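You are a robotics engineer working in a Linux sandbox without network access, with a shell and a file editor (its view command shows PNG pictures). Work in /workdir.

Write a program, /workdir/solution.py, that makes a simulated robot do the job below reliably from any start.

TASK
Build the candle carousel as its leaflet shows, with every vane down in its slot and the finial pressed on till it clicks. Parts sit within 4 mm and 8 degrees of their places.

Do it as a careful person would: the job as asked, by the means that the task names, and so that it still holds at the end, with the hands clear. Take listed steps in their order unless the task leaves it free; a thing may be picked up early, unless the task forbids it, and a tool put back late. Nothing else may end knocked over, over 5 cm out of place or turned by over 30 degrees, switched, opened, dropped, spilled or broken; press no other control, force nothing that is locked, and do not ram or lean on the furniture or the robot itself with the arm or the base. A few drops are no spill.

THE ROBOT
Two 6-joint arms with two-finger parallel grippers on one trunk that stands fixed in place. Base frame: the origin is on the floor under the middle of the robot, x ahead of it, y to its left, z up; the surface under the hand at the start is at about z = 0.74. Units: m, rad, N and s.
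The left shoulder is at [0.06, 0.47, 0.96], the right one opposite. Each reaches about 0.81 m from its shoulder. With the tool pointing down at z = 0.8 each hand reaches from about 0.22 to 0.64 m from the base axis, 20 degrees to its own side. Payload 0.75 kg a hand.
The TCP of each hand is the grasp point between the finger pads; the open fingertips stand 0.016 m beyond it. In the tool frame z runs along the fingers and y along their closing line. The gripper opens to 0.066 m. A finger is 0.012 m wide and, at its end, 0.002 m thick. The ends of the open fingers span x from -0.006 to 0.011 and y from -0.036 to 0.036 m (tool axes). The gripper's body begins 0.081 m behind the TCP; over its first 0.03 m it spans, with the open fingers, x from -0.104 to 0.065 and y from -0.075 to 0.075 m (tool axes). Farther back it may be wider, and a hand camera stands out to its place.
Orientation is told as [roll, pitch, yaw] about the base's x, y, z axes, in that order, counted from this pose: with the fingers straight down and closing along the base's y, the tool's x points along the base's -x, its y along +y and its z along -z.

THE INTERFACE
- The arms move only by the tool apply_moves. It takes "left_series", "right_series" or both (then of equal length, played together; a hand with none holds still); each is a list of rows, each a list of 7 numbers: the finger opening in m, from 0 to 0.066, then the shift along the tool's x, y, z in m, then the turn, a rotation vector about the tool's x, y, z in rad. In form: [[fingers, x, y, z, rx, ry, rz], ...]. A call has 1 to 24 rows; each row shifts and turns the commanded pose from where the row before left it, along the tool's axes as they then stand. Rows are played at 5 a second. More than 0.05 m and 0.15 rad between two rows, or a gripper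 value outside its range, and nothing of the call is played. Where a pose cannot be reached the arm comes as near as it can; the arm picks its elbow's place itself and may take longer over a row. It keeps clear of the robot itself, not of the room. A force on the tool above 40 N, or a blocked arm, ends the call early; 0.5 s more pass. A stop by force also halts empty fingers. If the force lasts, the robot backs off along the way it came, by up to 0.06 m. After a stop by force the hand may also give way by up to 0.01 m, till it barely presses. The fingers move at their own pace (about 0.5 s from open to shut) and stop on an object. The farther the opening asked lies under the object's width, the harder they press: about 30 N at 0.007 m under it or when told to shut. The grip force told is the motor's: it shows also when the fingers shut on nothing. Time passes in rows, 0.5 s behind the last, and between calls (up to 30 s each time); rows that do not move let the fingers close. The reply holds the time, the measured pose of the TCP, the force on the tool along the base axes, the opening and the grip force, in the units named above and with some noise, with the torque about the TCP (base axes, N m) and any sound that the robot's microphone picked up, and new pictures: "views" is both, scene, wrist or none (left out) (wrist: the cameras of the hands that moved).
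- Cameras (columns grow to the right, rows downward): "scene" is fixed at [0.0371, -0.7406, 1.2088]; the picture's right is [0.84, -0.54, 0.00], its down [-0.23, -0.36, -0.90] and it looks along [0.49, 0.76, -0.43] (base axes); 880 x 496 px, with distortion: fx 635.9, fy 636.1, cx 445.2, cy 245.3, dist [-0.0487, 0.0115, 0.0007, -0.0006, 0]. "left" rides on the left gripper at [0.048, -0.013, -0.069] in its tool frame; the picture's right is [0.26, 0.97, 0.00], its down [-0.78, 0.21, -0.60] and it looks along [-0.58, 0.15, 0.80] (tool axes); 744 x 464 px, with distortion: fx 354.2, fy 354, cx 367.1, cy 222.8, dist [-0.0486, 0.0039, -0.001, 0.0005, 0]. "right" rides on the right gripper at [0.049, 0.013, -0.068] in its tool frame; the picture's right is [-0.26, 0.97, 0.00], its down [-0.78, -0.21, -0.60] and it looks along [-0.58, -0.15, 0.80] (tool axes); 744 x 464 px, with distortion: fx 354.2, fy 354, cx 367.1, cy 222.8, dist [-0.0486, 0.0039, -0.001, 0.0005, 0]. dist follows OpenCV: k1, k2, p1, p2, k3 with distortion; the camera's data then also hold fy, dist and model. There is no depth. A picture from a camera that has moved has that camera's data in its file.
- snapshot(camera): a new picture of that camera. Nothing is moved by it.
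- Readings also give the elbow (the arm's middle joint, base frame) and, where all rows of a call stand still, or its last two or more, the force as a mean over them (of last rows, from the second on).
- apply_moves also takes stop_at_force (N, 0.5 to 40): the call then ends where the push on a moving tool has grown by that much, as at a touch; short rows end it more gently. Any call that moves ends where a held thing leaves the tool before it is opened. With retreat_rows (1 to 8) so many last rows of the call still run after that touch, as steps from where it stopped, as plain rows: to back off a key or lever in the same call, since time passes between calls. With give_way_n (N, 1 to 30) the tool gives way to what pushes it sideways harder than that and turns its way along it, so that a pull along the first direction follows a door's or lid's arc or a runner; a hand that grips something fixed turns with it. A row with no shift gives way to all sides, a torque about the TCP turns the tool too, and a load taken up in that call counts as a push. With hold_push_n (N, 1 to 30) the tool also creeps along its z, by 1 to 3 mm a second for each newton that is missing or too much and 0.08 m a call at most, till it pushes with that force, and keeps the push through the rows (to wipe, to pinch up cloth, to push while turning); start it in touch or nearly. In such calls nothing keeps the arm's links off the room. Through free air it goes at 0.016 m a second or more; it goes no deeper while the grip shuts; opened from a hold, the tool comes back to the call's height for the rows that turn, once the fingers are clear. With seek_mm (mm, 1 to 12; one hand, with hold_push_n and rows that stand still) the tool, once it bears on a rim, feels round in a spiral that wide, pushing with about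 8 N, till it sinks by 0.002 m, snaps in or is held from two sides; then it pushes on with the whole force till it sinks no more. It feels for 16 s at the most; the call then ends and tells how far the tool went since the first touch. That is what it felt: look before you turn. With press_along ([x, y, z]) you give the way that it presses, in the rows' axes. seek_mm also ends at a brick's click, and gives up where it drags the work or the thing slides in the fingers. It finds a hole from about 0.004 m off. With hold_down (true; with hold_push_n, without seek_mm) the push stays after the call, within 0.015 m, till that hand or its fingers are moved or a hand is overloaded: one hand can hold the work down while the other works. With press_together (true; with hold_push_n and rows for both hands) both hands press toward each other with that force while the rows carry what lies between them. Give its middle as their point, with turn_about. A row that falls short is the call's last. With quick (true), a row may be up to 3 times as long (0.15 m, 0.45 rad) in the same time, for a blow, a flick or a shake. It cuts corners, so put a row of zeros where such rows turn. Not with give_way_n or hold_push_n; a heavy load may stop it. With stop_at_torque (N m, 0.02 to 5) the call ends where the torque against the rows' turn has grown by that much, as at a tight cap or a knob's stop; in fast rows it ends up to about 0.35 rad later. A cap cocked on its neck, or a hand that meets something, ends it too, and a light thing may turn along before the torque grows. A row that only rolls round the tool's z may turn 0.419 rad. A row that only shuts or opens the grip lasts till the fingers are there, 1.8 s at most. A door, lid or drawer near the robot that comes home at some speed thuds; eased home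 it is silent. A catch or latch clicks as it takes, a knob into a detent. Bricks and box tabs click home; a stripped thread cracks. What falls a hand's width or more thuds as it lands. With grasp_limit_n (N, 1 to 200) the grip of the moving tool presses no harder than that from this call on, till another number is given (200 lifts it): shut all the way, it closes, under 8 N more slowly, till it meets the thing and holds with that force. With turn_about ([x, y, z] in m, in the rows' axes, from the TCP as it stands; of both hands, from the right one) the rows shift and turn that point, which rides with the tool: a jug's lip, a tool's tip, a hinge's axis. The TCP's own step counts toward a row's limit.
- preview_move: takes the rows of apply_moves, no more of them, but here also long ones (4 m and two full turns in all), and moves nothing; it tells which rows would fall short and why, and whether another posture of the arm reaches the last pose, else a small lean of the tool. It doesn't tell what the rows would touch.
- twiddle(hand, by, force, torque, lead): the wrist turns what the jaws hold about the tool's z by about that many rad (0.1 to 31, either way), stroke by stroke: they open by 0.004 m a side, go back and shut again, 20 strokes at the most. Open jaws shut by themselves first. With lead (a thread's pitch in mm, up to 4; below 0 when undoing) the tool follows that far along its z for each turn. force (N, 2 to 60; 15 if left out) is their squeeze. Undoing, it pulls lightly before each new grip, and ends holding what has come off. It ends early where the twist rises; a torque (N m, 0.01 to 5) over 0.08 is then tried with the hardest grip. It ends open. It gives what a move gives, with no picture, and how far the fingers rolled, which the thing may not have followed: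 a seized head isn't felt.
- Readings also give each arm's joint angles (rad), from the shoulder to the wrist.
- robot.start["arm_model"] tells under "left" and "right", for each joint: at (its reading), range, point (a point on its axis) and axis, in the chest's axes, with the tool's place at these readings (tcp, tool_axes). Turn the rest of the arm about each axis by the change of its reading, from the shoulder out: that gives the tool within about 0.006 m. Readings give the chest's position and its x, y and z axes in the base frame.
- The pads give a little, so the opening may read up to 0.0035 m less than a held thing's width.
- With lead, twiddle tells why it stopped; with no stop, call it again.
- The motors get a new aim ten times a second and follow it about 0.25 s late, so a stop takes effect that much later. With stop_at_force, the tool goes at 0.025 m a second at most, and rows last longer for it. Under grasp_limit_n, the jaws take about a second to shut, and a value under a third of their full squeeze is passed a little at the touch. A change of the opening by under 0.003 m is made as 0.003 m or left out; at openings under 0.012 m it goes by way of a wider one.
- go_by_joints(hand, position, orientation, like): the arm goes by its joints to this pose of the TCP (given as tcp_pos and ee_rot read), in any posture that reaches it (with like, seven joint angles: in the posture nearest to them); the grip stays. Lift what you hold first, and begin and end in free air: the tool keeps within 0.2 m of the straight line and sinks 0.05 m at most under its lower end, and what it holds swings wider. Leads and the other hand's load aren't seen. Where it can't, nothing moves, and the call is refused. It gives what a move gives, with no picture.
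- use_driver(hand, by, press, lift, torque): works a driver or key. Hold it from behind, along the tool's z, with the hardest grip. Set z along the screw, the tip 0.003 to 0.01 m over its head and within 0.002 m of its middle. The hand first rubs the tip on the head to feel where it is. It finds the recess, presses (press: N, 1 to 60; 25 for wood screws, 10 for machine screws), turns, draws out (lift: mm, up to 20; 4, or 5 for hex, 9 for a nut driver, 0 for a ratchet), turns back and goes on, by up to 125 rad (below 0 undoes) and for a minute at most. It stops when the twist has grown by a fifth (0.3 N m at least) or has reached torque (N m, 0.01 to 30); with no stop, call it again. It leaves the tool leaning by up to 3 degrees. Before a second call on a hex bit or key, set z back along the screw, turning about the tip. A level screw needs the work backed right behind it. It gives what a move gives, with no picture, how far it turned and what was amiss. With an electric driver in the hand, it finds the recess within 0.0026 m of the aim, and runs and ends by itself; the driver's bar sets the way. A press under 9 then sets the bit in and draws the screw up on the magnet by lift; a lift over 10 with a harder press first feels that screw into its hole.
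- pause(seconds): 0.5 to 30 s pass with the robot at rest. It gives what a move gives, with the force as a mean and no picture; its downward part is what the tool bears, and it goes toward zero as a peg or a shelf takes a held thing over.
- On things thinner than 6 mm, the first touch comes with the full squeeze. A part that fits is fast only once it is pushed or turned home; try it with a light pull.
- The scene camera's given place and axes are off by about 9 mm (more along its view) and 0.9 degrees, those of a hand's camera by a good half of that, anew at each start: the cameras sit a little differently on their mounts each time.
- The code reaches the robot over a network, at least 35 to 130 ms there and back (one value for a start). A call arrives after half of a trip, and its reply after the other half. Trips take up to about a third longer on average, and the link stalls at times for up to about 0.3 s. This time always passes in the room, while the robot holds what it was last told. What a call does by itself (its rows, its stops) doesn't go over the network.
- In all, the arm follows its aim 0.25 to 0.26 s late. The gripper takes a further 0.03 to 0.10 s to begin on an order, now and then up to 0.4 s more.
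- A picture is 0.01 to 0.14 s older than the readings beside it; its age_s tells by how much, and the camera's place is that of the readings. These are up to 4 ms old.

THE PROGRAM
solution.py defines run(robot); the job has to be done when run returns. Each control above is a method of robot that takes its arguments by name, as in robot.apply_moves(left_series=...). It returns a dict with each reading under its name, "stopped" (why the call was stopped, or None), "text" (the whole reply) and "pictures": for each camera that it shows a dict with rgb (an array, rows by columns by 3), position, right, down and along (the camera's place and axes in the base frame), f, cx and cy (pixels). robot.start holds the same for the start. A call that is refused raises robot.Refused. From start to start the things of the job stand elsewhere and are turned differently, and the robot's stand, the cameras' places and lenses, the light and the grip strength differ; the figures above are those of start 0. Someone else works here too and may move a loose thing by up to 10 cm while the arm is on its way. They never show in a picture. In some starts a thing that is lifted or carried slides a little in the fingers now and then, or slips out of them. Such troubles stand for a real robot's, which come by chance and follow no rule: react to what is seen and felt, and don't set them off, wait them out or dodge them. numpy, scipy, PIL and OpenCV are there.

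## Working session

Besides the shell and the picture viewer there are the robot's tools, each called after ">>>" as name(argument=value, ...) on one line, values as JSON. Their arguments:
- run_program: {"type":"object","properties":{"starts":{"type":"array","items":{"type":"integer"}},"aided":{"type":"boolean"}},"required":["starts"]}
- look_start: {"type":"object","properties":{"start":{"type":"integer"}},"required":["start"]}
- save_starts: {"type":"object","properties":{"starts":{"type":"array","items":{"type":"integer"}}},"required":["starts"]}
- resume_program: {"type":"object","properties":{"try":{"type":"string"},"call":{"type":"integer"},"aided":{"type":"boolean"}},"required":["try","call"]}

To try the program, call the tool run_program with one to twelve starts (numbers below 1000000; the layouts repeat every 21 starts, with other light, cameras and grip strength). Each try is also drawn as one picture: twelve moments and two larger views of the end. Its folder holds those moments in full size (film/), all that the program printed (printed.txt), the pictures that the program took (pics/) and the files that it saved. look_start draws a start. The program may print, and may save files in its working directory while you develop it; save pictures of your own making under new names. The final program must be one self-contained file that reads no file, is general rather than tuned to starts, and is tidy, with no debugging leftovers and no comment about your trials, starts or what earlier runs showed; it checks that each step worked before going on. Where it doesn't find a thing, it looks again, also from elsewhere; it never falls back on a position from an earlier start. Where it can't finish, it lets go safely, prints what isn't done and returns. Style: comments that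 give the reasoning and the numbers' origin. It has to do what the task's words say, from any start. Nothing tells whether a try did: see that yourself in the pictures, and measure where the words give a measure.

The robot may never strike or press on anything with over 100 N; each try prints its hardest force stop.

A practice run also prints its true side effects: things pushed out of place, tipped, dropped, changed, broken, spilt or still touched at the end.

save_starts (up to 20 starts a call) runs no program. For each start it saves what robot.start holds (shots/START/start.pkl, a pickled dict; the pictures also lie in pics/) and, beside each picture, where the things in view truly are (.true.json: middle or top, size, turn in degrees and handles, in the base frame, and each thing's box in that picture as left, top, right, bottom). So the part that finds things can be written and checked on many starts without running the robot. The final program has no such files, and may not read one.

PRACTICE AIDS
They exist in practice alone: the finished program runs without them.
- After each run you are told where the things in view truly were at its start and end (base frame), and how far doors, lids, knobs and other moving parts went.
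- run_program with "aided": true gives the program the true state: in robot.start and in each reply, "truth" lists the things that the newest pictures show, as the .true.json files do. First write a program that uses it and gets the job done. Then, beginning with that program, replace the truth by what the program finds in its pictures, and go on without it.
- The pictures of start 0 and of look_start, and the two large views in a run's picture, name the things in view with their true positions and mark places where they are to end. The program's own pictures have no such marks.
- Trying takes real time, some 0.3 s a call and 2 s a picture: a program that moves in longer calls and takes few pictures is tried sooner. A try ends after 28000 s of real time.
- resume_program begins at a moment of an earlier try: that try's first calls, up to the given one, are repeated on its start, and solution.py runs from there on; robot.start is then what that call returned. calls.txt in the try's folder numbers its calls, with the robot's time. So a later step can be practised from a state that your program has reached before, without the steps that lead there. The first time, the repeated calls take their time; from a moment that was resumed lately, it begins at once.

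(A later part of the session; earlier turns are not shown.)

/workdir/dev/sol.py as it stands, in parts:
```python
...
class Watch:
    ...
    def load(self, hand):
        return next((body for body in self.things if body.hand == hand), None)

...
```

>>> run_program(starts=[100,101,102,103,104,105,106,107,108,109])

```text
start 100: the program ran to its end; ended at 2699 s after 1211 calls; force stops 1, the hardest at 40 N; side effects: none; picture: runs/031_start100/film.png
truly, at the start (base frame, m): carousel platter middle [0.623, -0.246, 0.83], turned 173.0 degrees; wooden tree middle [0.314, -0.096, 0.776], turned -155.0 degrees; wooden tree middle [0.504, -0.184, 0.776], turned -10.0 degrees; wooden tree middle [0.421, -0.131, 0.776], turned -177.0 degrees; turned post middle [0.378, -0.14, 0.818], turned -90.0 degrees; turned post middle [0.378, -0.2, 0.818], turned -90.0 degrees; cross beam middle [0.284, 0.043, 0.753], turned -110.0 degrees; small taper middle [0.303, -0.14, 0.784], turned -90.0 degrees; small taper middle [0.303, -0.19, 0.784], turned -90.0 degrees; small taper middle [0.303, -0.24, 0.784], turned -90.0 degrees; small taper middle [0.303, -0.29, 0.784], turned -90.0 degrees; rotor hub middle [0.507, -0.259, 0.763], turned 101.0 degrees; rotor vane middle [0.423, 0.333, 0.761], turned -5.0 degrees; rotor vane middle [0.288, 0.277, 0.758], turned -28.0 degrees; rotor vane middle [0.344, 0.21, 0.767], turned 0.0 degrees; rotor vane middle [0.605, 0.371, 0.752], turned -20.0 degrees
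truly, at the end (base frame, m): carousel platter middle [0.488, 0.03, 0.849], turned 155.0 degrees; wooden tree middle [0.523, 0.033, 0.801], turned -123.0 degrees; wooden tree middle [0.467, 0.06, 0.801], turned -131.0 degrees; wooden tree middle [0.472, -0.002, 0.801], turned 124.0 degrees; turned post middle [0.488, -0.052, 0.834], turned -28.0 degrees; turned post middle [0.488, 0.112, 0.834], turned 11.0 degrees; cross beam middle [0.488, 0.03, 0.894], turned -90.0 degrees; small taper middle [0.547, -0.029, 0.802], turned -174.0 degrees; small taper middle [0.428, -0.03, 0.802], turned -133.0 degrees; small taper middle [0.547, 0.089, 0.802], turned -111.0 degrees; small taper middle [0.428, 0.089, 0.802], turned 55.0 degrees; rotor hub middle [0.488, 0.03, 0.929], turned -149.0 degrees; rotor vane middle [0.489, -0.029, 0.938], turned -89.0 degrees; rotor vane middle [0.438, -0.001, 0.939], turned -149.0 degrees; rotor vane middle [0.487, 0.088, 0.939], turned 91.0 degrees; rotor vane middle [0.437, 0.058, 0.939], turned 151.0 degrees
Trying again, since stopped in row 12 (left hand): the held thing left the tool; the commanded pose is now the measured one.
Trying again, since stopped in row 8 (left hand): the force on the tool passed its limit at 40 N (the readings are from after the stop); the commanded pose is now the measured one.
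Trying again, since the fingers did not get the vane.
Trying again, since the fingers did not get the vane.
The carousel is built.

start 101: the program ran to its end; ended at 2346 s after 1021 calls; force stops 0; side effects: none; picture: runs/031_start101/film.png
truly, at the start (base frame, m): carousel platter middle [0.588, -0.395, 0.83], turned -152.0 degrees; wooden tree middle [0.629, -0.14, 0.776], turned 175.0 degrees; wooden tree middle [0.548, -0.262, 0.776], turned 54.0 degrees; wooden tree middle [0.425, -0.266, 0.776], turned -1.0 degrees; turned post middle [0.378, -0.24, 0.818], turned -90.0 degrees; turned post middle [0.378, -0.3, 0.818], turned -90.0 degrees; cross beam middle [0.313, -0.07, 0.753], turned -90.0 degrees; small taper middle [0.303, -0.24, 0.784], turned -90.0 degrees; small taper middle [0.303, -0.29, 0.784], turned -90.0 degrees; small taper middle [0.303, -0.34, 0.784], turned -90.0 degrees; small taper middle [0.303, -0.39, 0.784], turned -90.0 degrees; rotor hub middle [0.434, -0.398, 0.763], turned 145.0 degrees; rotor vane middle [0.344, 0.25, 0.767], turned 0.0 degrees; rotor vane middle [0.344, 0.18, 0.767], turned 0.0 degrees; rotor vane middle [0.298, 0.088, 0.757], turned -143.0 degrees; rotor vane middle [0.463, 0.126, 0.759], turned -9.0 degrees
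truly, at the end (base frame, m): carousel platter middle [0.488, -0.07, 0.849], turned -94.0 degrees; wooden tree middle [0.472, -0.038, 0.801], turned 84.0 degrees; wooden tree middle [0.524, -0.073, 0.801], turned 50.0 degrees; wooden tree middle [0.468, -0.1, 0.801], turned -102.0 degrees; turned post middle [0.488, 0.012, 0.834], turned 100.0 degrees; turned post middle [0.488, -0.152, 0.834], turned -147.0 degrees; cross beam middle [0.488, -0.07, 0.894], turned 90.0 degrees; small taper middle [0.428, -0.011, 0.802], turned -150.0 degrees; small taper middle [0.547, -0.129, 0.802], turned 171.0 degrees; small taper middle [0.428, -0.13, 0.802], turned -103.0 degrees; rotor hub middle [0.488, -0.07, 0.929], turned -97.0 degrees; rotor vane middle [0.542, -0.047, 0.938], turned 23.0 degrees; rotor vane middle [0.481, -0.128, 0.939], turned -97.0 degrees; rotor vane middle [0.495, -0.012, 0.938], turned 83.0 degrees; rotor vane middle [0.535, -0.105, 0.938], turned -37.0 degrees; rotor vane middle [0.435, -0.093, 0.939], turned -157.0 degrees
Trying again, since the vane has shifted.
Trying again, since the vane is not where it was.
Trying again, since the vane has shifted.
The carousel is built.

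start 102: the program ran to its end; ended at 2514 s after 1114 calls; force stops 0; side effects: none; picture: runs/031_start102/film.png
truly, at the start (base frame, m): carousel platter middle [0.567, -0.275, 0.83], turned 12.0 degrees; wooden tree middle [0.658, -0.052, 0.768], turned 103.0 degrees; wooden tree middle [0.263, -0.068, 0.776], turned 174.0 degrees; wooden tree middle [0.487, -0.182, 0.776], turned 3.0 degrees; turned post middle [0.378, -0.14, 0.818], turned -90.0 degrees; turned post middle [0.378, -0.2, 0.818], turned -90.0 degrees; cross beam middle [0.291, 0.085, 0.753], turned -75.0 degrees; small taper middle [0.303, -0.14, 0.784], turned -90.0 degrees; small taper middle [0.303, -0.19, 0.784], turned -90.0 degrees; small taper middle [0.303, -0.24, 0.784], turned -90.0 degrees; small taper middle [0.303, -0.29, 0.784], turned -90.0 degrees; rotor hub middle [0.36, -0.356, 0.76], turned -13.0 degrees; rotor vane middle [0.344, 0.35, 0.767], turned 0.0 degrees; rotor vane middle [0.291, 0.274, 0.758], turned 164.0 degrees; rotor vane middle [0.344, 0.21, 0.767], turned 0.0 degrees; rotor vane middle [0.549, 0.422, 0.751], turned 14.0 degrees
truly, at the end (base frame, m): carousel platter middle [0.488, 0.03, 0.849], turned 38.0 degrees; wooden tree middle [0.474, -0.003, 0.801], turned 85.0 degrees; wooden tree middle [0.524, 0.035, 0.801], turned -131.0 degrees; wooden tree middle [0.465, 0.058, 0.801], turned -113.0 degrees; turned post middle [0.488, 0.112, 0.834], turned -36.0 degrees; turned post middle [0.488, -0.052, 0.834], turned -56.0 degrees; cross beam middle [0.488, 0.03, 0.894], turned 90.0 degrees; small taper middle [0.429, -0.03, 0.802], turned -137.0 degrees; small taper middle [0.548, 0.089, 0.802], turned -101.0 degrees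; small taper middle [0.548, -0.029, 0.802], turned 137.0 degrees; small taper middle [0.429, 0.089, 0.802], turned 60.0 degrees; rotor hub middle [0.488, 0.03, 0.929], turned 94.0 degrees; rotor vane middle [0.536, 0.063, 0.938], turned 34.0 degrees; rotor vane middle [0.541, 0.004, 0.939], turned -26.0 degrees; rotor vane middle [0.483, 0.088, 0.938], turned 94.0 degrees; rotor vane middle [0.435, 0.055, 0.939], turned 154.0 degrees
Trying again, since the vane could not be taken to its place in that grip.
The carousel is built.

start 103: the program ran to its end; ended at 2807 s after 1238 calls; force stops 1, the hardest at 40 N; side effects: none; picture: runs/031_start103/film.png
truly, at the start (base frame, m): carousel platter middle [0.656, -0.18, 0.83], turned -1.0 degrees; wooden tree middle [0.316, 0.015, 0.776], turned -29.0 degrees; wooden tree middle [0.483, -0.068, 0.776], turned -107.0 degrees; wooden tree middle [0.7, 0.253, 0.768], turned -161.0 degrees; turned post middle [0.428, -0.04, 0.818], turned -90.0 degrees; turned post middle [0.428, -0.1, 0.818], turned -90.0 degrees; cross beam middle [0.356, 0.172, 0.753], turned -105.0 degrees; small taper middle [0.353, -0.04, 0.784], turned -90.0 degrees; small taper middle [0.353, -0.09, 0.784], turned -90.0 degrees; small taper middle [0.353, -0.14, 0.784], turned -90.0 degrees; small taper middle [0.353, -0.19, 0.784], turned -90.0 degrees; rotor hub middle [0.506, -0.202, 0.763], turned 110.0 degrees; rotor vane middle [0.41, 0.451, 0.758], turned 132.0 degrees; rotor vane middle [0.367, 0.363, 0.758], turned -3.0 degrees; rotor vane middle [0.394, 0.31, 0.767], turned 0.0 degrees; rotor vane middle [0.544, 0.45, 0.767], turned 0.0 degrees
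truly, at the end (base frame, m): carousel platter middle [0.538, 0.13, 0.849], turned -86.0 degrees; wooden tree middle [0.574, 0.133, 0.801], turned -50.0 degrees; wooden tree middle [0.522, 0.097, 0.801], turned -166.0 degrees; wooden tree middle [0.518, 0.159, 0.801], turned 116.0 degrees; turned post middle [0.538, 0.212, 0.834], turned -64.0 degrees; turned post middle [0.538, 0.048, 0.834], turned -27.0 degrees; cross beam middle [0.538, 0.13, 0.894], turned 90.0 degrees; small taper middle [0.598, 0.189, 0.802], turned -54.0 degrees; small taper middle [0.598, 0.071, 0.802], turned 133.0 degrees; small taper middle [0.479, 0.071, 0.802], turned -60.0 degrees; small taper middle [0.479, 0.189, 0.802], turned 47.0 degrees; rotor hub middle [0.538, 0.13, 0.929], turned -146.0 degrees; rotor vane middle [0.587, 0.163, 0.938], turned 34.0 degrees; rotor vane middle [0.591, 0.104, 0.939], turned -26.0 degrees; rotor vane middle [0.534, 0.189, 0.938], turned 94.0 degrees; rotor vane middle [0.542, 0.072, 0.939], turned -86.0 degrees
Trying again, since the platter is not where it was.
Trying again, since stopped in row 6 (right hand): the force on the tool passed its limit at 40 N (the readings are from after the stop); the commanded pose is now the measured one.
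Trying again, since the base is not to be seen clearly.
The carousel is built.

start 104: the program ran to its end; ended at 2573 s after 1166 calls; force stops 0; side effects: none; picture: runs/031_start104/film.png
truly, at the start (base frame, m): carousel platter middle [0.619, -0.299, 0.83], turned -16.0 degrees; wooden tree middle [0.539, -0.171, 0.776], turned 143.0 degrees; wooden tree middle [0.628, 0.06, 0.776], turned -43.0 degrees; wooden tree middle [0.514, -0.234, 0.776], turned 62.0 degrees; turned post middle [0.378, -0.19, 0.818], turned -90.0 degrees; turned post middle [0.378, -0.25, 0.818], turned -90.0 degrees; cross beam middle [0.29, -0.038, 0.753], turned 103.0 degrees; small taper middle [0.303, -0.19, 0.784], turned -90.0 degrees; small taper middle [0.303, -0.24, 0.784], turned -90.0 degrees; small taper middle [0.303, -0.29, 0.784], turned -90.0 degrees; small taper middle [0.303, -0.34, 0.784], turned -90.0 degrees; rotor hub middle [0.449, -0.298, 0.763], turned 175.0 degrees; rotor vane middle [0.339, 0.312, 0.757], turned 142.0 degrees; rotor vane middle [0.344, 0.23, 0.767], turned 0.0 degrees; rotor vane middle [0.313, 0.134, 0.758], turned 163.0 degrees; rotor vane middle [0.526, 0.312, 0.758], turned 59.0 degrees
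truly, at the end (base frame, m): carousel platter middle [0.488, -0.02, 0.849], turned 24.0 degrees; wooden tree middle [0.474, 0.013, 0.801], turned 21.0 degrees; wooden tree middle [0.467, -0.049, 0.801], turned 0.0 degrees; wooden tree middle [0.524, -0.023, 0.801], turned 36.0 degrees; turned post middle [0.488, 0.062, 0.834], turned -3.0 degrees; turned post middle [0.488, -0.102, 0.834], turned -121.0 degrees; cross beam middle [0.487, -0.021, 0.894], turned -90.0 degrees; small taper middle [0.547, 0.04, 0.802], turned -81.0 degrees; small taper middle [0.429, -0.08, 0.802], turned -131.0 degrees; small taper middle [0.428, 0.04, 0.802], turned 55.0 degrees; small taper middle [0.547, -0.079, 0.802], turned 168.0 degrees; rotor hub middle [0.488, -0.02, 0.929], turned -95.0 degrees; rotor vane middle [0.494, 0.039, 0.938], turned 85.0 degrees; rotor vane middle [0.483, -0.078, 0.939], turned -95.0 degrees; rotor vane middle [0.44, 0.014, 0.939], turned 145.0 degrees; rotor vane middle [0.542, 0.005, 0.938], turned 25.0 degrees
Trying again, since the beam does not go down.
Trying again, since the finial is not where it was.
The carousel is built.

start 105: the program ran to its end; ended at 2539 s after 1127 calls; force stops 1, the hardest at 40 N; side effects: none; picture: runs/031_start105/film.png
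truly, at the start (base frame, m): carousel platter middle [0.608, -0.32, 0.83], turned -90.0 degrees; wooden tree middle [0.75, -0.226, 0.75], turned 83.0 degrees; wooden tree middle [0.708, -0.189, 0.768], turned 179.0 degrees; wooden tree middle [0.617, -0.223, 0.776], turned -132.0 degrees; turned post middle [0.428, -0.19, 0.818], turned -90.0 degrees; turned post middle [0.428, -0.25, 0.818], turned -90.0 degrees; cross beam middle [0.363, -0.074, 0.753], turned 114.0 degrees; small taper middle [0.353, -0.19, 0.784], turned -90.0 degrees; small taper middle [0.353, -0.24, 0.784], turned -90.0 degrees; small taper middle [0.353, -0.29, 0.784], turned -90.0 degrees; small taper middle [0.353, -0.34, 0.784], turned -90.0 degrees; rotor hub middle [0.499, -0.356, 0.763], turned -172.0 degrees; rotor vane middle [0.414, 0.285, 0.758], turned 176.0 degrees; rotor vane middle [0.367, 0.197, 0.758], turned 0.0 degrees; rotor vane middle [0.618, 0.255, 0.759], turned 101.0 degrees; rotor vane middle [0.482, 0.163, 0.761], turned 21.0 degrees
truly, at the end (base frame, m): carousel platter middle [0.538, -0.02, 0.849], turned -99.0 degrees; wooden tree middle [0.526, 0.013, 0.801], turned -99.0 degrees; wooden tree middle [0.516, -0.048, 0.801], turned -129.0 degrees; wooden tree middle [0.573, -0.026, 0.801], turned -141.0 degrees; turned post middle [0.538, 0.062, 0.834], turned 2.0 degrees; turned post middle [0.538, -0.102, 0.834], turned -102.0 degrees; cross beam middle [0.538, -0.02, 0.894], turned 90.0 degrees; small taper middle [0.598, 0.039, 0.802], turned -78.0 degrees; small taper middle [0.479, 0.039, 0.802], turned 69.0 degrees; small taper middle [0.479, -0.079, 0.802], turned -121.0 degrees; small taper middle [0.597, -0.08, 0.802], turned 154.0 degrees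; rotor hub middle [0.538, -0.02, 0.929], turned -44.0 degrees; rotor vane middle [0.496, 0.02, 0.94], turned 136.0 degrees; rotor vane middle [0.525, -0.077, 0.938], turned -104.0 degrees; rotor vane middle [0.595, -0.003, 0.938], turned 16.0 degrees; rotor vane middle [0.482, -0.036, 0.939], turned -164.0 degrees
Trying again, since the taper has slid in the fingers.
Trying again, since the platter is not to be seen clearly.
Trying again, since stopped in row 7 (left hand): the force on the tool passed its limit at 40 N (the readings are from after the stop); the commanded pose is now the measured one.
Trying again, since the vane does not go down.
Trying again, since there is no clear way for the right arm.
Trying again, since there is no clear way for the right arm.
Trying again, since the finial has slid in the fingers.
The carousel is built.

start 106: the program ran to its end; ended at 2864 s after 1225 calls; force stops 0; side effects: none; picture: runs/031_start106/film.png
truly, at the start (base frame, m): carousel platter middle [0.515, -0.108, 0.83], turned 92.0 degrees; wooden tree middle [0.621, 0.046, 0.755], turned 81.0 degrees; wooden tree middle [0.607, 0.183, 0.768], turned -175.0 degrees; wooden tree middle [0.43, -0.04, 0.776], turned -110.0 degrees; turned post middle [0.328, -0.04, 0.818], turned -90.0 degrees; turned post middle [0.328, -0.1, 0.818], turned -90.0 degrees; cross beam middle [0.254, 0.074, 0.753], turned -107.0 degrees; small taper middle [0.253, -0.04, 0.784], turned -90.0 degrees; small taper middle [0.253, -0.09, 0.784], turned -90.0 degrees; small taper middle [0.253, -0.14, 0.784], turned -90.0 degrees; small taper middle [0.253, -0.19, 0.784], turned -90.0 degrees; rotor hub middle [0.361, -0.247, 0.762], turned 46.0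 degrees; rotor vane middle [0.239, 0.222, 0.758], turned 4.0 degrees; rotor vane middle [0.296, 0.427, 0.758], turned -101.0 degrees; rotor vane middle [0.294, 0.31, 0.767], turned 0.0 degrees; rotor vane middle [0.373, 0.453, 0.758], turned -104.0 degrees
truly, at the end (base frame, m): carousel platter middle [0.438, 0.13, 0.849], turned 159.0 degrees; wooden tree middle [0.416, 0.157, 0.801], turned -177.0 degrees; wooden tree middle [0.474, 0.135, 0.801], turned 52.0 degrees; wooden tree middle [0.425, 0.096, 0.801], turned -134.0 degrees; turned post middle [0.438, 0.212, 0.834], turned -65.0 degrees; turned post middle [0.438, 0.048, 0.834], turned -78.0 degrees; cross beam middle [0.438, 0.13, 0.894], turned -90.0 degrees; small taper middle [0.498, 0.07, 0.802], turned 180.0 degrees; small taper middle [0.379, 0.07, 0.802], turned 26.0 degrees; small taper middle [0.379, 0.189, 0.802], turned 80.0 degrees; small taper middle [0.497, 0.189, 0.802], turned -117.0 degrees; rotor hub middle [0.438, 0.13, 0.929], turned -138.0 degrees; rotor vane middle [0.493, 0.111, 0.939], turned -18.0 degrees; rotor vane middle [0.45, 0.072, 0.938], turned -78.0 degrees; rotor vane middle [0.426, 0.187, 0.939], turned 102.0 degrees; rotor vane middle [0.382, 0.148, 0.938], turned 162.0 degrees
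Trying again, since the vane has shifted.
The carousel is built.

start 107: the program ran to its end; ended at 2572 s after 1160 calls; force stops 0; side effects: none; picture: runs/031_start107/film.png
truly, at the start (base frame, m): carousel platter middle [0.619, -0.327, 0.83], turned 4.0 degrees; wooden tree middle [0.657, -0.151, 0.768], turned 3.0 degrees; wooden tree middle [0.596, -0.119, 0.776], turned 129.0 degrees; wooden tree middle [0.657, -0.069, 0.768], turned 26.0 degrees; turned post middle [0.378, -0.14, 0.818], turned -90.0 degrees; turned post middle [0.378, -0.2, 0.818], turned -90.0 degrees; cross beam middle [0.313, 0.03, 0.753], turned -90.0 degrees; small taper middle [0.303, -0.14, 0.784], turned -90.0 degrees; small taper middle [0.303, -0.19, 0.784], turned -90.0 degrees; small taper middle [0.303, -0.24, 0.784], turned -90.0 degrees; small taper middle [0.303, -0.29, 0.784], turned -90.0 degrees; rotor hub middle [0.456, -0.284, 0.763], turned -2.0 degrees; rotor vane middle [0.448, 0.345, 0.759], turned -155.0 degrees; rotor vane middle [0.324, 0.241, 0.759], turned -110.0 degrees; rotor vane middle [0.43, 0.23, 0.761], turned 1.0 degrees; rotor vane middle [0.586, 0.339, 0.758], turned -153.0 degrees
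truly, at the end (base frame, m): carousel platter middle [0.488, 0.03, 0.849], turned 34.0 degrees; wooden tree middle [0.473, -0.002, 0.801], turned 70.0 degrees; wooden tree middle [0.524, 0.033, 0.801], turned 133.0 degrees; wooden tree middle [0.468, 0.06, 0.801], turned 2.0 degrees; turned post middle [0.488, -0.052, 0.834], turned -30.0 degrees; turned post middle [0.488, 0.112, 0.834], turned 134.0 degrees; cross beam middle [0.488, 0.03, 0.894], turned -90.0 degrees; small taper middle [0.548, 0.09, 0.802], turned -84.0 degrees; small taper middle [0.429, -0.03, 0.802], turned -131.0 degrees; small taper middle [0.547, -0.029, 0.802], turned 167.0 degrees; small taper middle [0.429, 0.09, 0.802], turned 60.0 degrees; rotor hub middle [0.488, 0.03, 0.929], turned 96.0 degrees; rotor vane middle [0.483, 0.088, 0.939], turned 96.0 degrees; rotor vane middle [0.493, -0.029, 0.938], turned -84.0 degrees; rotor vane middle [0.541, 0.005, 0.938], turned -24.0 degrees; rotor vane middle [0.536, 0.064, 0.939], turned 35.0 degrees
Trying again, since the vane is not where it was.
Trying again, since the vane has shifted.
Trying again, since the finial could not be taken to its place in that grip.
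The carousel is built.

start 108: the program ran to its end; ended at 2000 s after 911 calls; force stops 0; side effects: none; picture: runs/031_start108/film.png
truly, at the start (base frame, m): carousel platter middle [0.534, -0.314, 0.83], turned 93.0 degrees; wooden tree middle [0.65, -0.028, 0.768], turned -56.0 degrees; wooden tree middle [0.631, -0.185, 0.776], turned 155.0 degrees; wooden tree middle [0.503, -0.125, 0.776], turned -54.0 degrees; turned post middle [0.378, -0.14, 0.818], turned -90.0 degrees; turned post middle [0.378, -0.2, 0.818], turned -90.0 degrees; cross beam middle [0.276, -0.021, 0.753], turned 76.0 degrees; small taper middle [0.303, -0.14, 0.784], turned -90.0 degrees; small taper middle [0.303, -0.19, 0.784], turned -90.0 degrees; small taper middle [0.303, -0.24, 0.784], turned -90.0 degrees; small taper middle [0.303, -0.29, 0.784], turned -90.0 degrees; rotor hub middle [0.422, -0.321, 0.763], turned 170.0 degrees; rotor vane middle [0.275, 0.213, 0.759], turned -94.0 degrees; rotor vane middle [0.412, 0.218, 0.758], turned -77.0 degrees; rotor vane middle [0.383, 0.36, 0.758], turned 31.0 degrees; rotor vane middle [0.523, 0.365, 0.758], turned -37.0 degrees
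truly, at the end (base frame, m): carousel platter middle [0.488, 0.03, 0.849], turned 148.0 degrees; wooden tree middle [0.469, 0.0, 0.801], turned 7.0 degrees; wooden tree middle [0.524, 0.029, 0.801], turned 160.0 degrees; wooden tree middle [0.471, 0.062, 0.801], turned -159.0 degrees; turned post middle [0.488, -0.052, 0.834], turned -29.0 degrees; turned post middle [0.488, 0.112, 0.834], turned 150.0 degrees; cross beam middle [0.488, 0.029, 0.894], turned 90.0 degrees; small taper middle [0.548, -0.029, 0.802], turned -175.0 degrees; small taper middle [0.429, 0.089, 0.802], turned 10.0 degrees; small taper middle [0.548, 0.089, 0.802], turned -105.0 degrees; small taper middle [0.429, -0.03, 0.802], turned -122.0 degrees; rotor hub middle [0.488, 0.03, 0.929], turned -27.0 degrees; rotor vane middle [0.54, 0.003, 0.938], turned -28.0 degrees; rotor vane middle [0.538, 0.062, 0.938], turned 33.0 degrees; rotor vane middle [0.439, -0.001, 0.939], turned -147.0 degrees; rotor vane middle [0.491, -0.028, 0.939], turned -88.0 degrees
The carousel is built.

start 109: the program ran to its end; ended at 2379 s after 1067 calls; force stops 0; side effects: none; picture: runs/031_start109/film.png
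truly, at the start (base frame, m): carousel platter middle [0.55, -0.332, 0.83], turned -10.0 degrees; wooden tree middle [0.506, -0.127, 0.776], turned -149.0 degrees; wooden tree middle [0.626, -0.082, 0.776], turned -16.0 degrees; wooden tree middle [0.555, -0.161, 0.776], turned -73.0 degrees; turned post middle [0.378, -0.14, 0.818], turned -90.0 degrees; turned post middle [0.378, -0.2, 0.818], turned -90.0 degrees; cross beam middle [0.27, -0.064, 0.753], turned -92.0 degrees; small taper middle [0.303, -0.14, 0.784], turned -90.0 degrees; small taper middle [0.303, -0.19, 0.784], turned -90.0 degrees; small taper middle [0.303, -0.24, 0.784], turned -90.0 degrees; small taper middle [0.303, -0.29, 0.784], turned -90.0 degrees; rotor hub middle [0.422, -0.328, 0.763], turned 95.0 degrees; rotor vane middle [0.398, 0.317, 0.758], turned -95.0 degrees; rotor vane middle [0.619, 0.357, 0.75], turned -52.0 degrees; rotor vane middle [0.429, 0.212, 0.761], turned 2.0 degrees; rotor vane middle [0.479, 0.367, 0.757], turned 147.0 degrees
truly, at the end (base frame, m): carousel platter middle [0.488, 0.03, 0.849], turned 28.0 degrees; wooden tree middle [0.471, 0.062, 0.801], turned 105.0 degrees; wooden tree middle [0.469, -0.001, 0.801], turned -49.0 degrees; wooden tree middle [0.525, 0.029, 0.801], turned -91.0 degrees; turned post middle [0.488, -0.052, 0.834], turned -29.0 degrees; turned post middle [0.488, 0.112, 0.834], turned 151.0 degrees; cross beam middle [0.488, 0.029, 0.894], turned -90.0 degrees; small taper middle [0.548, 0.089, 0.802], turned -85.0 degrees; small taper middle [0.548, -0.029, 0.802], turned 95.0 degrees; small taper middle [0.429, 0.09, 0.802], turned 36.0 degrees; small taper middle [0.429, -0.03, 0.802], turned -128.0 degrees; rotor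 hub middle [0.489, 0.03, 0.929], turned -134.0 degrees; rotor vane middle [0.448, -0.012, 0.939], turned -134.0 degrees; rotor vane middle [0.504, -0.027, 0.938], turned -74.0 degrees; rotor vane middle [0.545, 0.015, 0.938], turned -14.0 degrees; rotor vane middle [0.53, 0.072, 0.938], turned 46.0 degrees
Trying again, since the vane has slid in the fingers.
The carousel is built.
```

```bash
cd /workdir; ls runs/031_start100 runs/031_start100/film; ls runs/031_start100/pics | tail -4; tail -5 runs/031_start100/calls.txt; grep -il "click\|snap \|heard" runs/031_start100/*.txt; cp solution.py /workdir/solution_031.py
```

```text
runs/031_start100:
calls.txt
film
film.png
pics
printed.txt
solution.py

runs/031_start100/film:
00_0s.png
01_59s.png
02_144s.png
03_242s.png
04_382s.png
05_598s.png
06_964s.png
07_1189s.png
08_1463s.png
09_1806s.png
10_2235s.png
11_2699s.png
994_left.json
994_left.png
995_right.json
995_right.png
1207 2684.3 s snapshot
1208 2691.6 s apply_moves
1209 2692.6 s apply_moves
1210 2698.0 s apply_moves
1211 2699.0 s apply_moves
```

View /workdir/runs/031_start100/film.png

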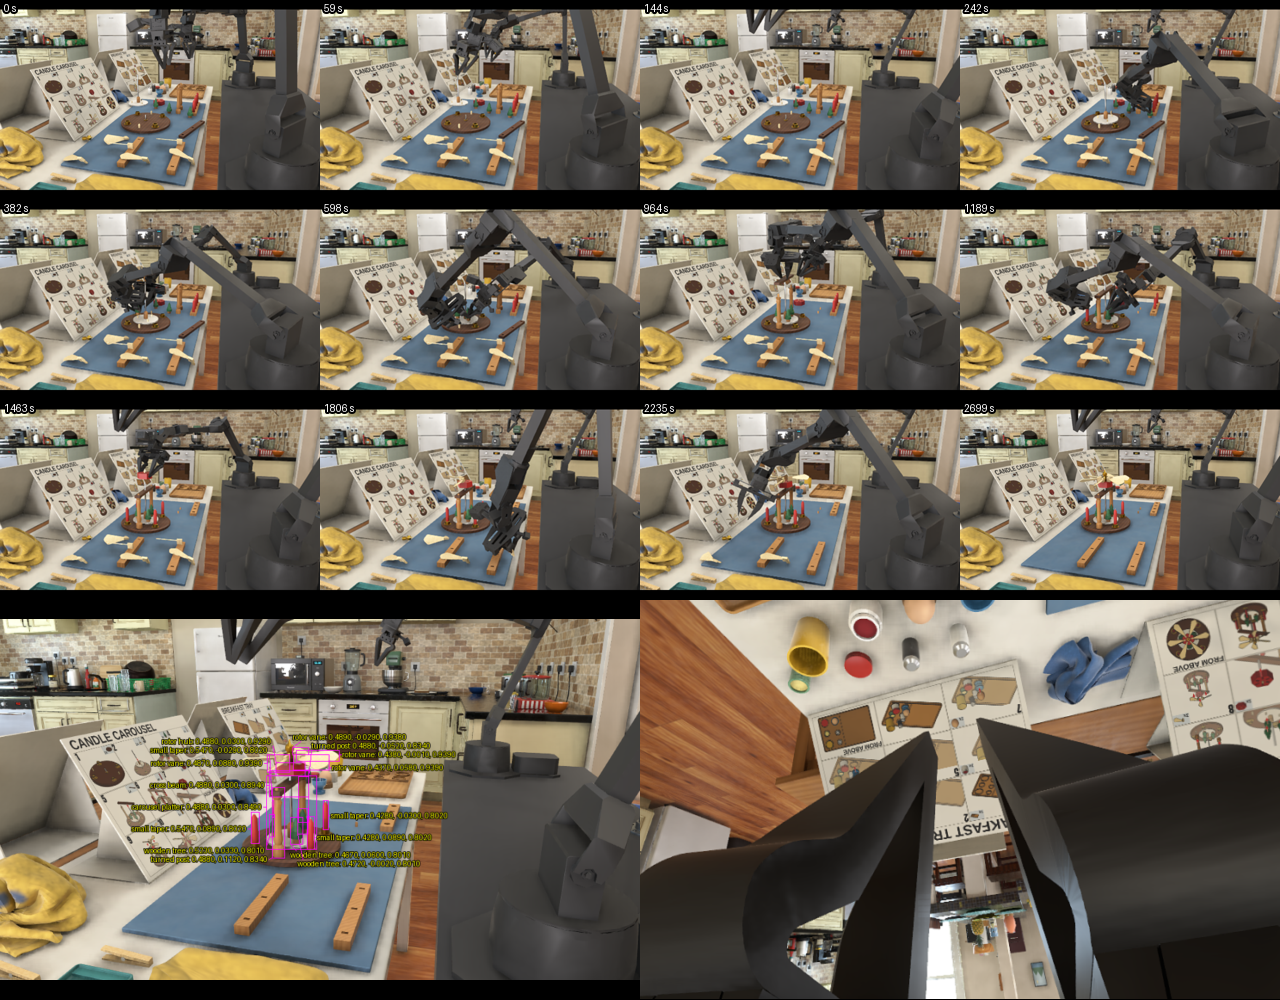

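```bash
cd /workdir; cat runs/031_start100/pics/1207_*.json | head -c 700; echo; cat > dev/ends.py <<'EOF'
import glob,json,sys,os,cv2,numpy as np
HUB={100:(.488,.03),101:(.488,-.07),102:(.488,.03),103:(.538,.13),104:(.488,-.02),105:(.538,-.02),106:(.438,.13),107:(.488,.03),108:(.488,.03),109:(.488,.03)}
def last(s,n=14):
    f=sorted(glob.glob('/workdir/runs/031_start%d/pics/*.png'%s),key=lambda p:int(os.path.basename(p).split('_')[0]))
    return f[-n:]
if __name__=='__main__':
    for name,starts in (('a',range(100,105)),('b',range(105,110))):
        rows=[]
        for s in starts:
            tiles=[]
            for f in last(s)[::-1]:
                c=json.load(open(f[:-3]+'json'));d=np.array([*HUB[s],.945])-c['position'];z=d@c['along']
                u,v=c['f']*(d@c['right'])/z+c['cx'],c['f']*(d@c['down'])/z+c['cy']
                if z<.05 or not(40<u<704 and 20<v<400): continue
                im=cv2.imread(f);h=int(min(232,max(110,c['f']*.115/z)))
                x,y=int(np.clip(u,h,744-h)),int(np.clip(v,h,464-h))
                t=cv2.resize(im[y-h:y+h,x-h:x+h],(320,320),interpolation=cv2.INTER_CUBIC)
                cv2.putText(t,'%d %s'%(s,os.path.basename(f)[:-4]),(4,16),0,.5,(0,255,255),1,cv2.LINE_AA);tiles.append(t)
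            rows.append(np.hstack((tiles+[np.zeros((320,320,3),np.uint8)]*5)[:5]))
        cv2.imwrite('/workdir/v/ends_%s.png'%name,np.vstack(rows))
EOF
python dev/ends.py
```

```text
cat: 'runs/031_start100/pics/1207_*.json': No such file or directory
```

View /workdir/v/ends_a.png

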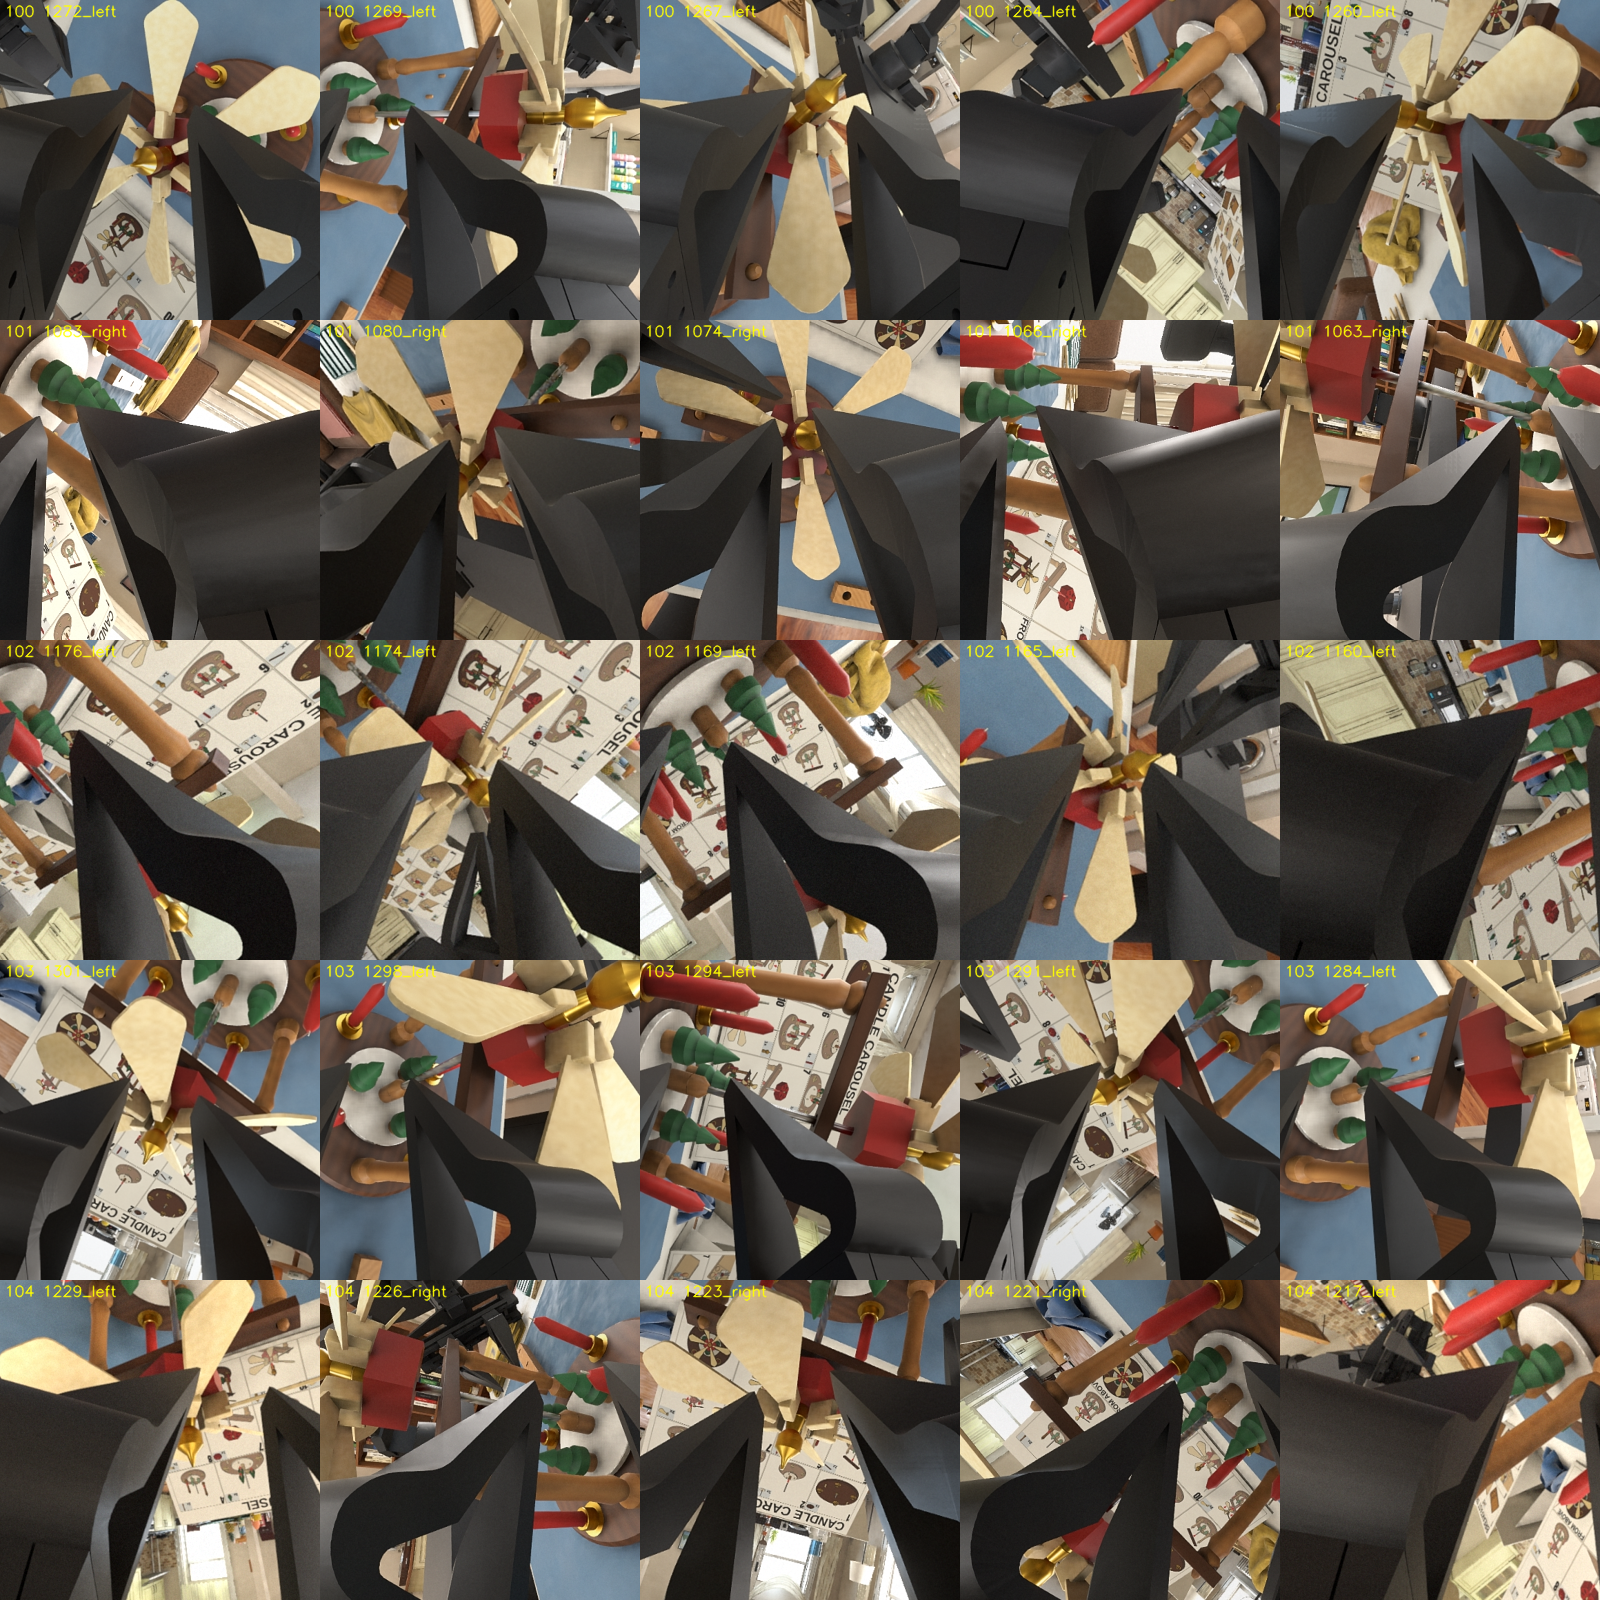

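View /workdir/v/ends_b.png

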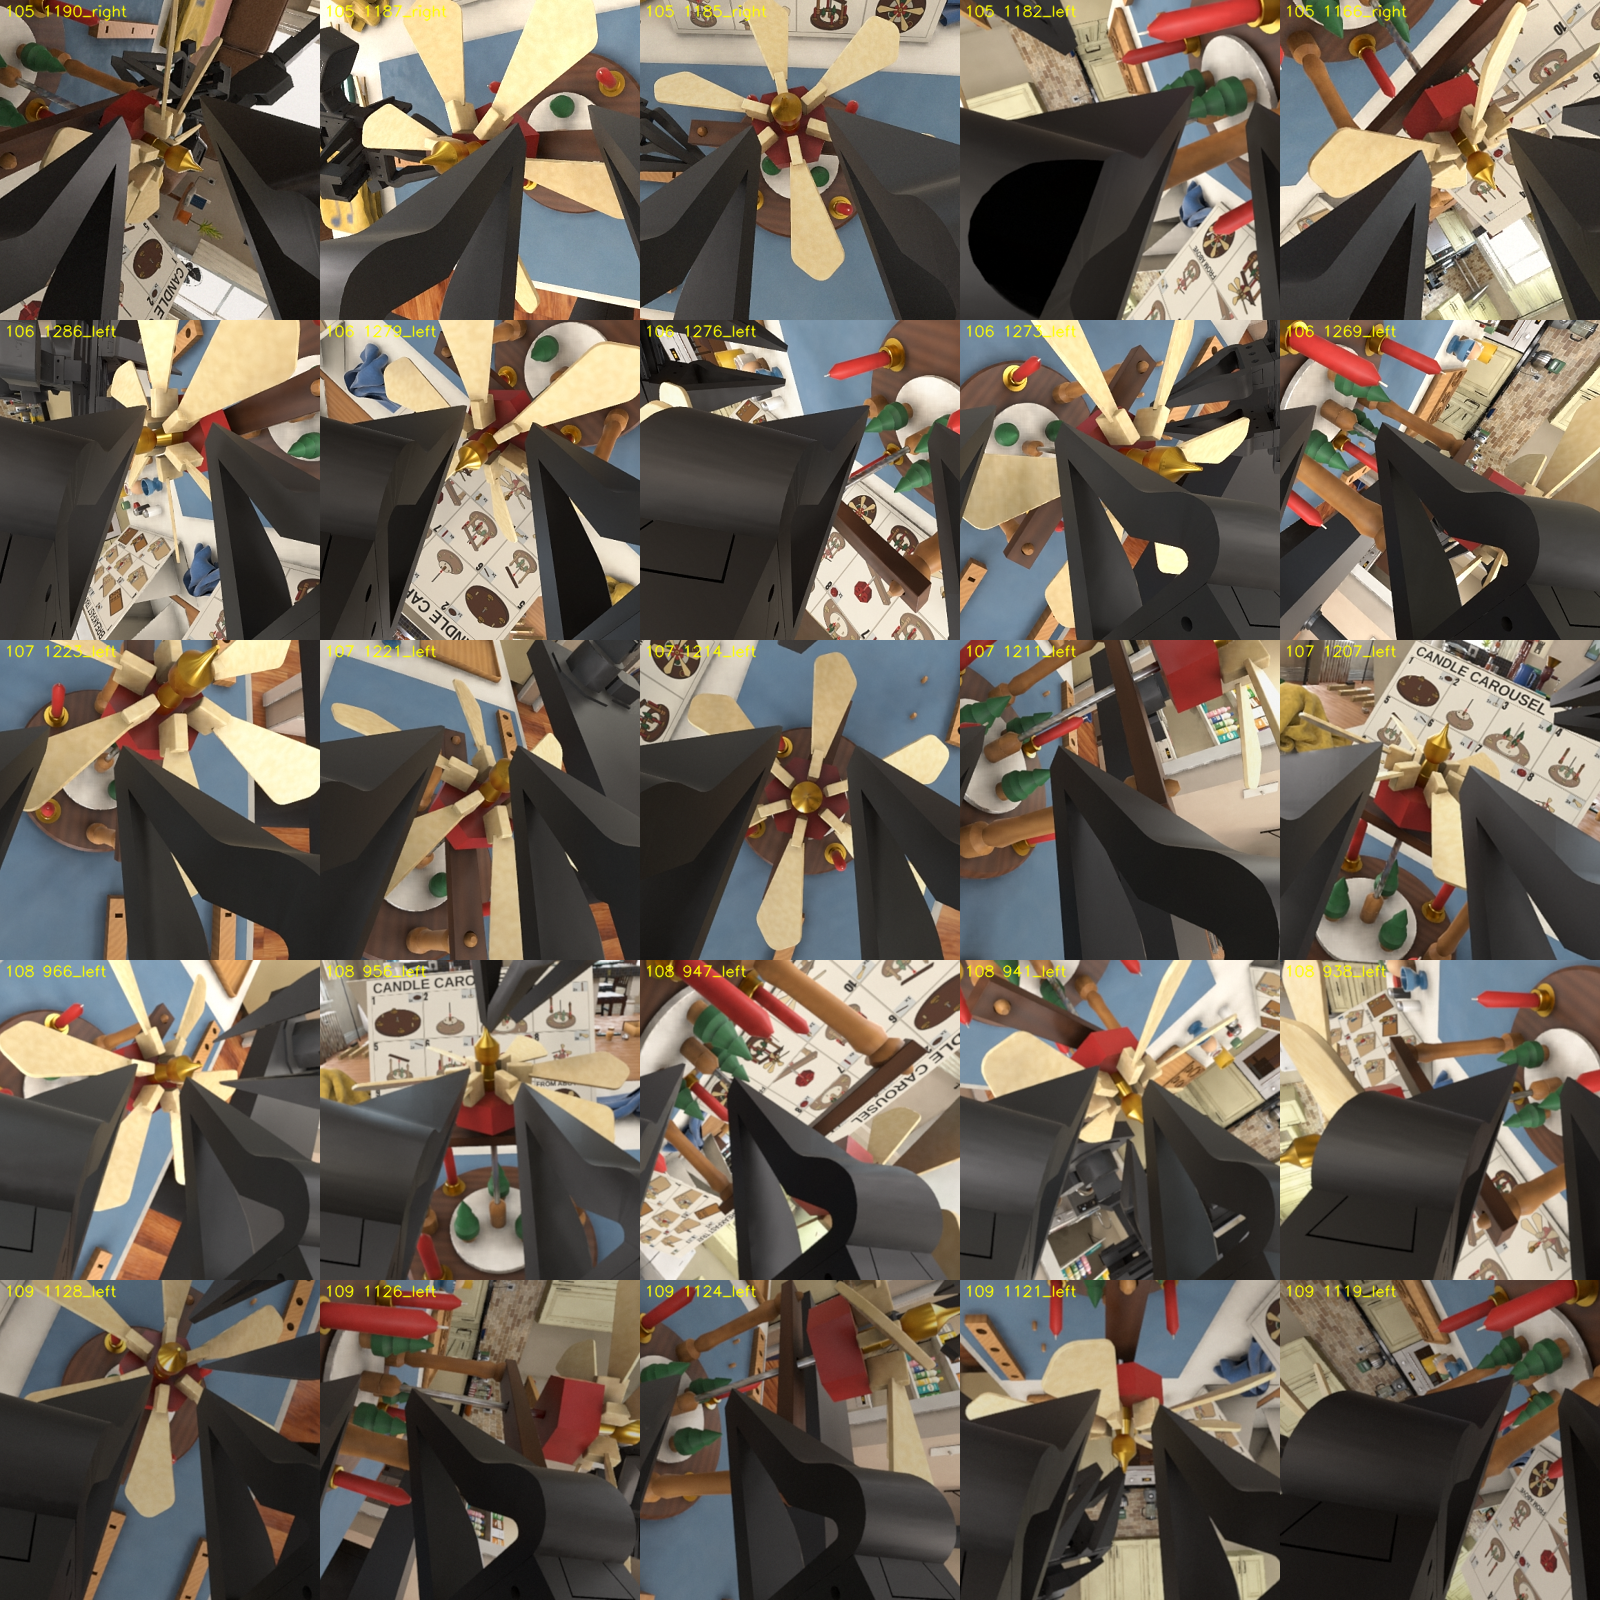

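```bash
cd /workdir; cat runs/031_start100/pics/1272_left.json; echo; ls runs/031_start100/pics | grep png | sort -n | head -24 | tr '\n' ' '; sed -n 1,16p src/20_calib.py; sed -n 108,135p src/20_calib.py; grep -n "^def \|^[A-Z_]* =" src/10_geom.py | cut -c1-140; grep -n "def inverse" -A8 src/10_geom.py
```

```text
{"position": [0.4147, 0.0685, 1.089], "right": [-0.4761, 0.7651, -0.4335], "down": [0.7824, 0.5936, 0.1884], "along": [0.4015, -0.2495, -0.8813], "f": 354.2, "cx": 367.1, "cy": 222.8, "fy": 354.0, "dist": [-0.0486, 0.0039, -0.001, 0.0005, 0], "model": "radial", "age_s": 0.117}
000_left.png 000_right.png 000_scene.png 006_left.png 007_right.png 011_left.png 012_right.png 017_left.png 018_right.png 024_left.png 025_right.png 029_left.png 030_right.png 036_left.png 037_right.png 045_left.png 046_right.png 050_left.png 051_right.png 055_left.png 056_right.png 063_right.png 066_right.png 072_right.png # ---------------------------------------------------------------------------------------------
# Pictures and self-calibration
# ---------------------------------------------------------------------------------------------

# The hand cameras' nominal places in the tool frame, from the robot's data.
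NOMINAL_EYE = {'left': twist([.0477, -.0125, -.0694, -.5438, -.4180, 1.2640]),
               'right': twist([.0477, .0125, -.0694, -.4489, -.5817, 1.7597])}


class Stance:
    """One arm at rest: its joint readings, its finger opening and where its tool truly is."""

    def __init__(self, hand, q, opening, T):
        self.hand, self.q, self.opening, self.T = hand, q, opening, T



    Both stay the same during a job, so they follow from how the fixed room moves through
    pictures taken in different postures (bundle adjustment)."""

    OFFSET_SPREAD = np.array([.03, .03, .03, .06, .03, .03])
    REST = np.array([.3 * MM] * 3 + [1e-3] * 3)   # what such a model leaves unexplained

    def __init__(self):
        self.offsets = {h: np.zeros(6) for h in HANDS}
        self.eyes = {h: NOMINAL_EYE[h].copy() for h in HANDS}
        self.eye_spread = {h: np.array([4 * MM] * 3 + [.015] * 3) for h in HANDS}
        self.cloud = np.zeros((0, 3))

    def tool(self, hand, q):
        return forward(hand, q + self.offsets[hand])

    def adjust(self, views, tracks):
        """Fit offsets and mounts to the tracks; gives the number of good points in each view."""
        vi, pi, seen = tracks[:, 0].astype(int), tracks[:, 1].astype(int), tracks[:, 2:]
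        n_views, n_points, f = len(views), pi.max() + 1, views[0].f[0]
        eyes = {h: self.eyes[h].copy() for h in HANDS}
        spread = np.concatenate([np.r_[self.OFFSET_SPREAD, self.eye_spread[h]] for h in HANDS]
                                + [self.REST] * n_views)
        x = np.zeros(len(spread))
        x[0:6], x[12:18] = self.offsets['left'], self.offsets['right']

        def cameras():
            T, M = np.zeros((n_views, 4, 4)), np.zeros((n_views, 6, len(x)))
15:MM = 1e-3
16:DEG = np.pi / 180
24:def norm(v):
28:def unit(v):
32:def cross(a, b):
39:def wrap(angle, period=2 * np.pi):
43:def turn(axis, angle):
54:def shift(v):
61:def pose(R, p):
67:def inv(T):
72:def apply(T, P):
77:def rotation(v):
81:def rotvec(R):
85:def twist(x):
91:def between(A, B):
97:def blend(A, B, fractions):
101:def carried_over(spread, T):
108:def swing(a, b):
116:def angle_between(a, b):
120:def heading(v):
124:def grid(*axes):
133:HANDS = ('left', 'right')
134:OTHER = {'left': 'right', 'right': 'left'}
135:SHOULDER = {'left': np.array([.06, .47, .96]), 'right': np.array([.06, -.47, .96])}
137:JOINT_AXES = (2, 1, 1, 2, 1, 2)
138:JOINT_LOW = np.array([-3.054, -1.815, .035, -3.054, -1.833, -3.054])
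139:JOINT_HIGH = np.array([3.054, 1.222, 3.107, 3.054, 2.199, 3.054])
140:POINTING_DOWN = np.diag([-1., 1, -1, 1])
143:def link_frames(hand, q):
156:def forward(hand, q):
160:def inverse(hand, T):
174:def jacobian(hand, q, point=None):
183:def read_pose(reply, hand):
188:def tool_turn(azimuth, tilt, roll=0.):
160:def inverse(hand, T):
161-    """Joint angles (elbow up, wrist not flipped) for tool poses; stretched where out of reach."""
162-    w = T[..., :3, 3] - WRIST_TO_TCP * T[..., :3, 2] - SHOULDER[hand]
163-    upper, kink = norm(UPPER_ARM), np.arctan2(UPPER_ARM[0], UPPER_ARM[2])
164-    bend = np.arccos(np.clip(((w ** 2).sum(-1) - upper ** 2 - FOREARM ** 2) / (2 * upper * FOREARM), -1, 1))
165-    waist, elbow = heading(w), bend + kink
166-    shoulder = (np.arctan2(norm(w[..., :2]), w[..., 2]) - kink
167-                - np.arctan2(FOREARM * np.sin(bend), upper + FOREARM * np.cos(bend)))
168-    M = np.swapaxes(turn(2, waist) @ turn(1, shoulder + elbow), -1, -2) @ T
```

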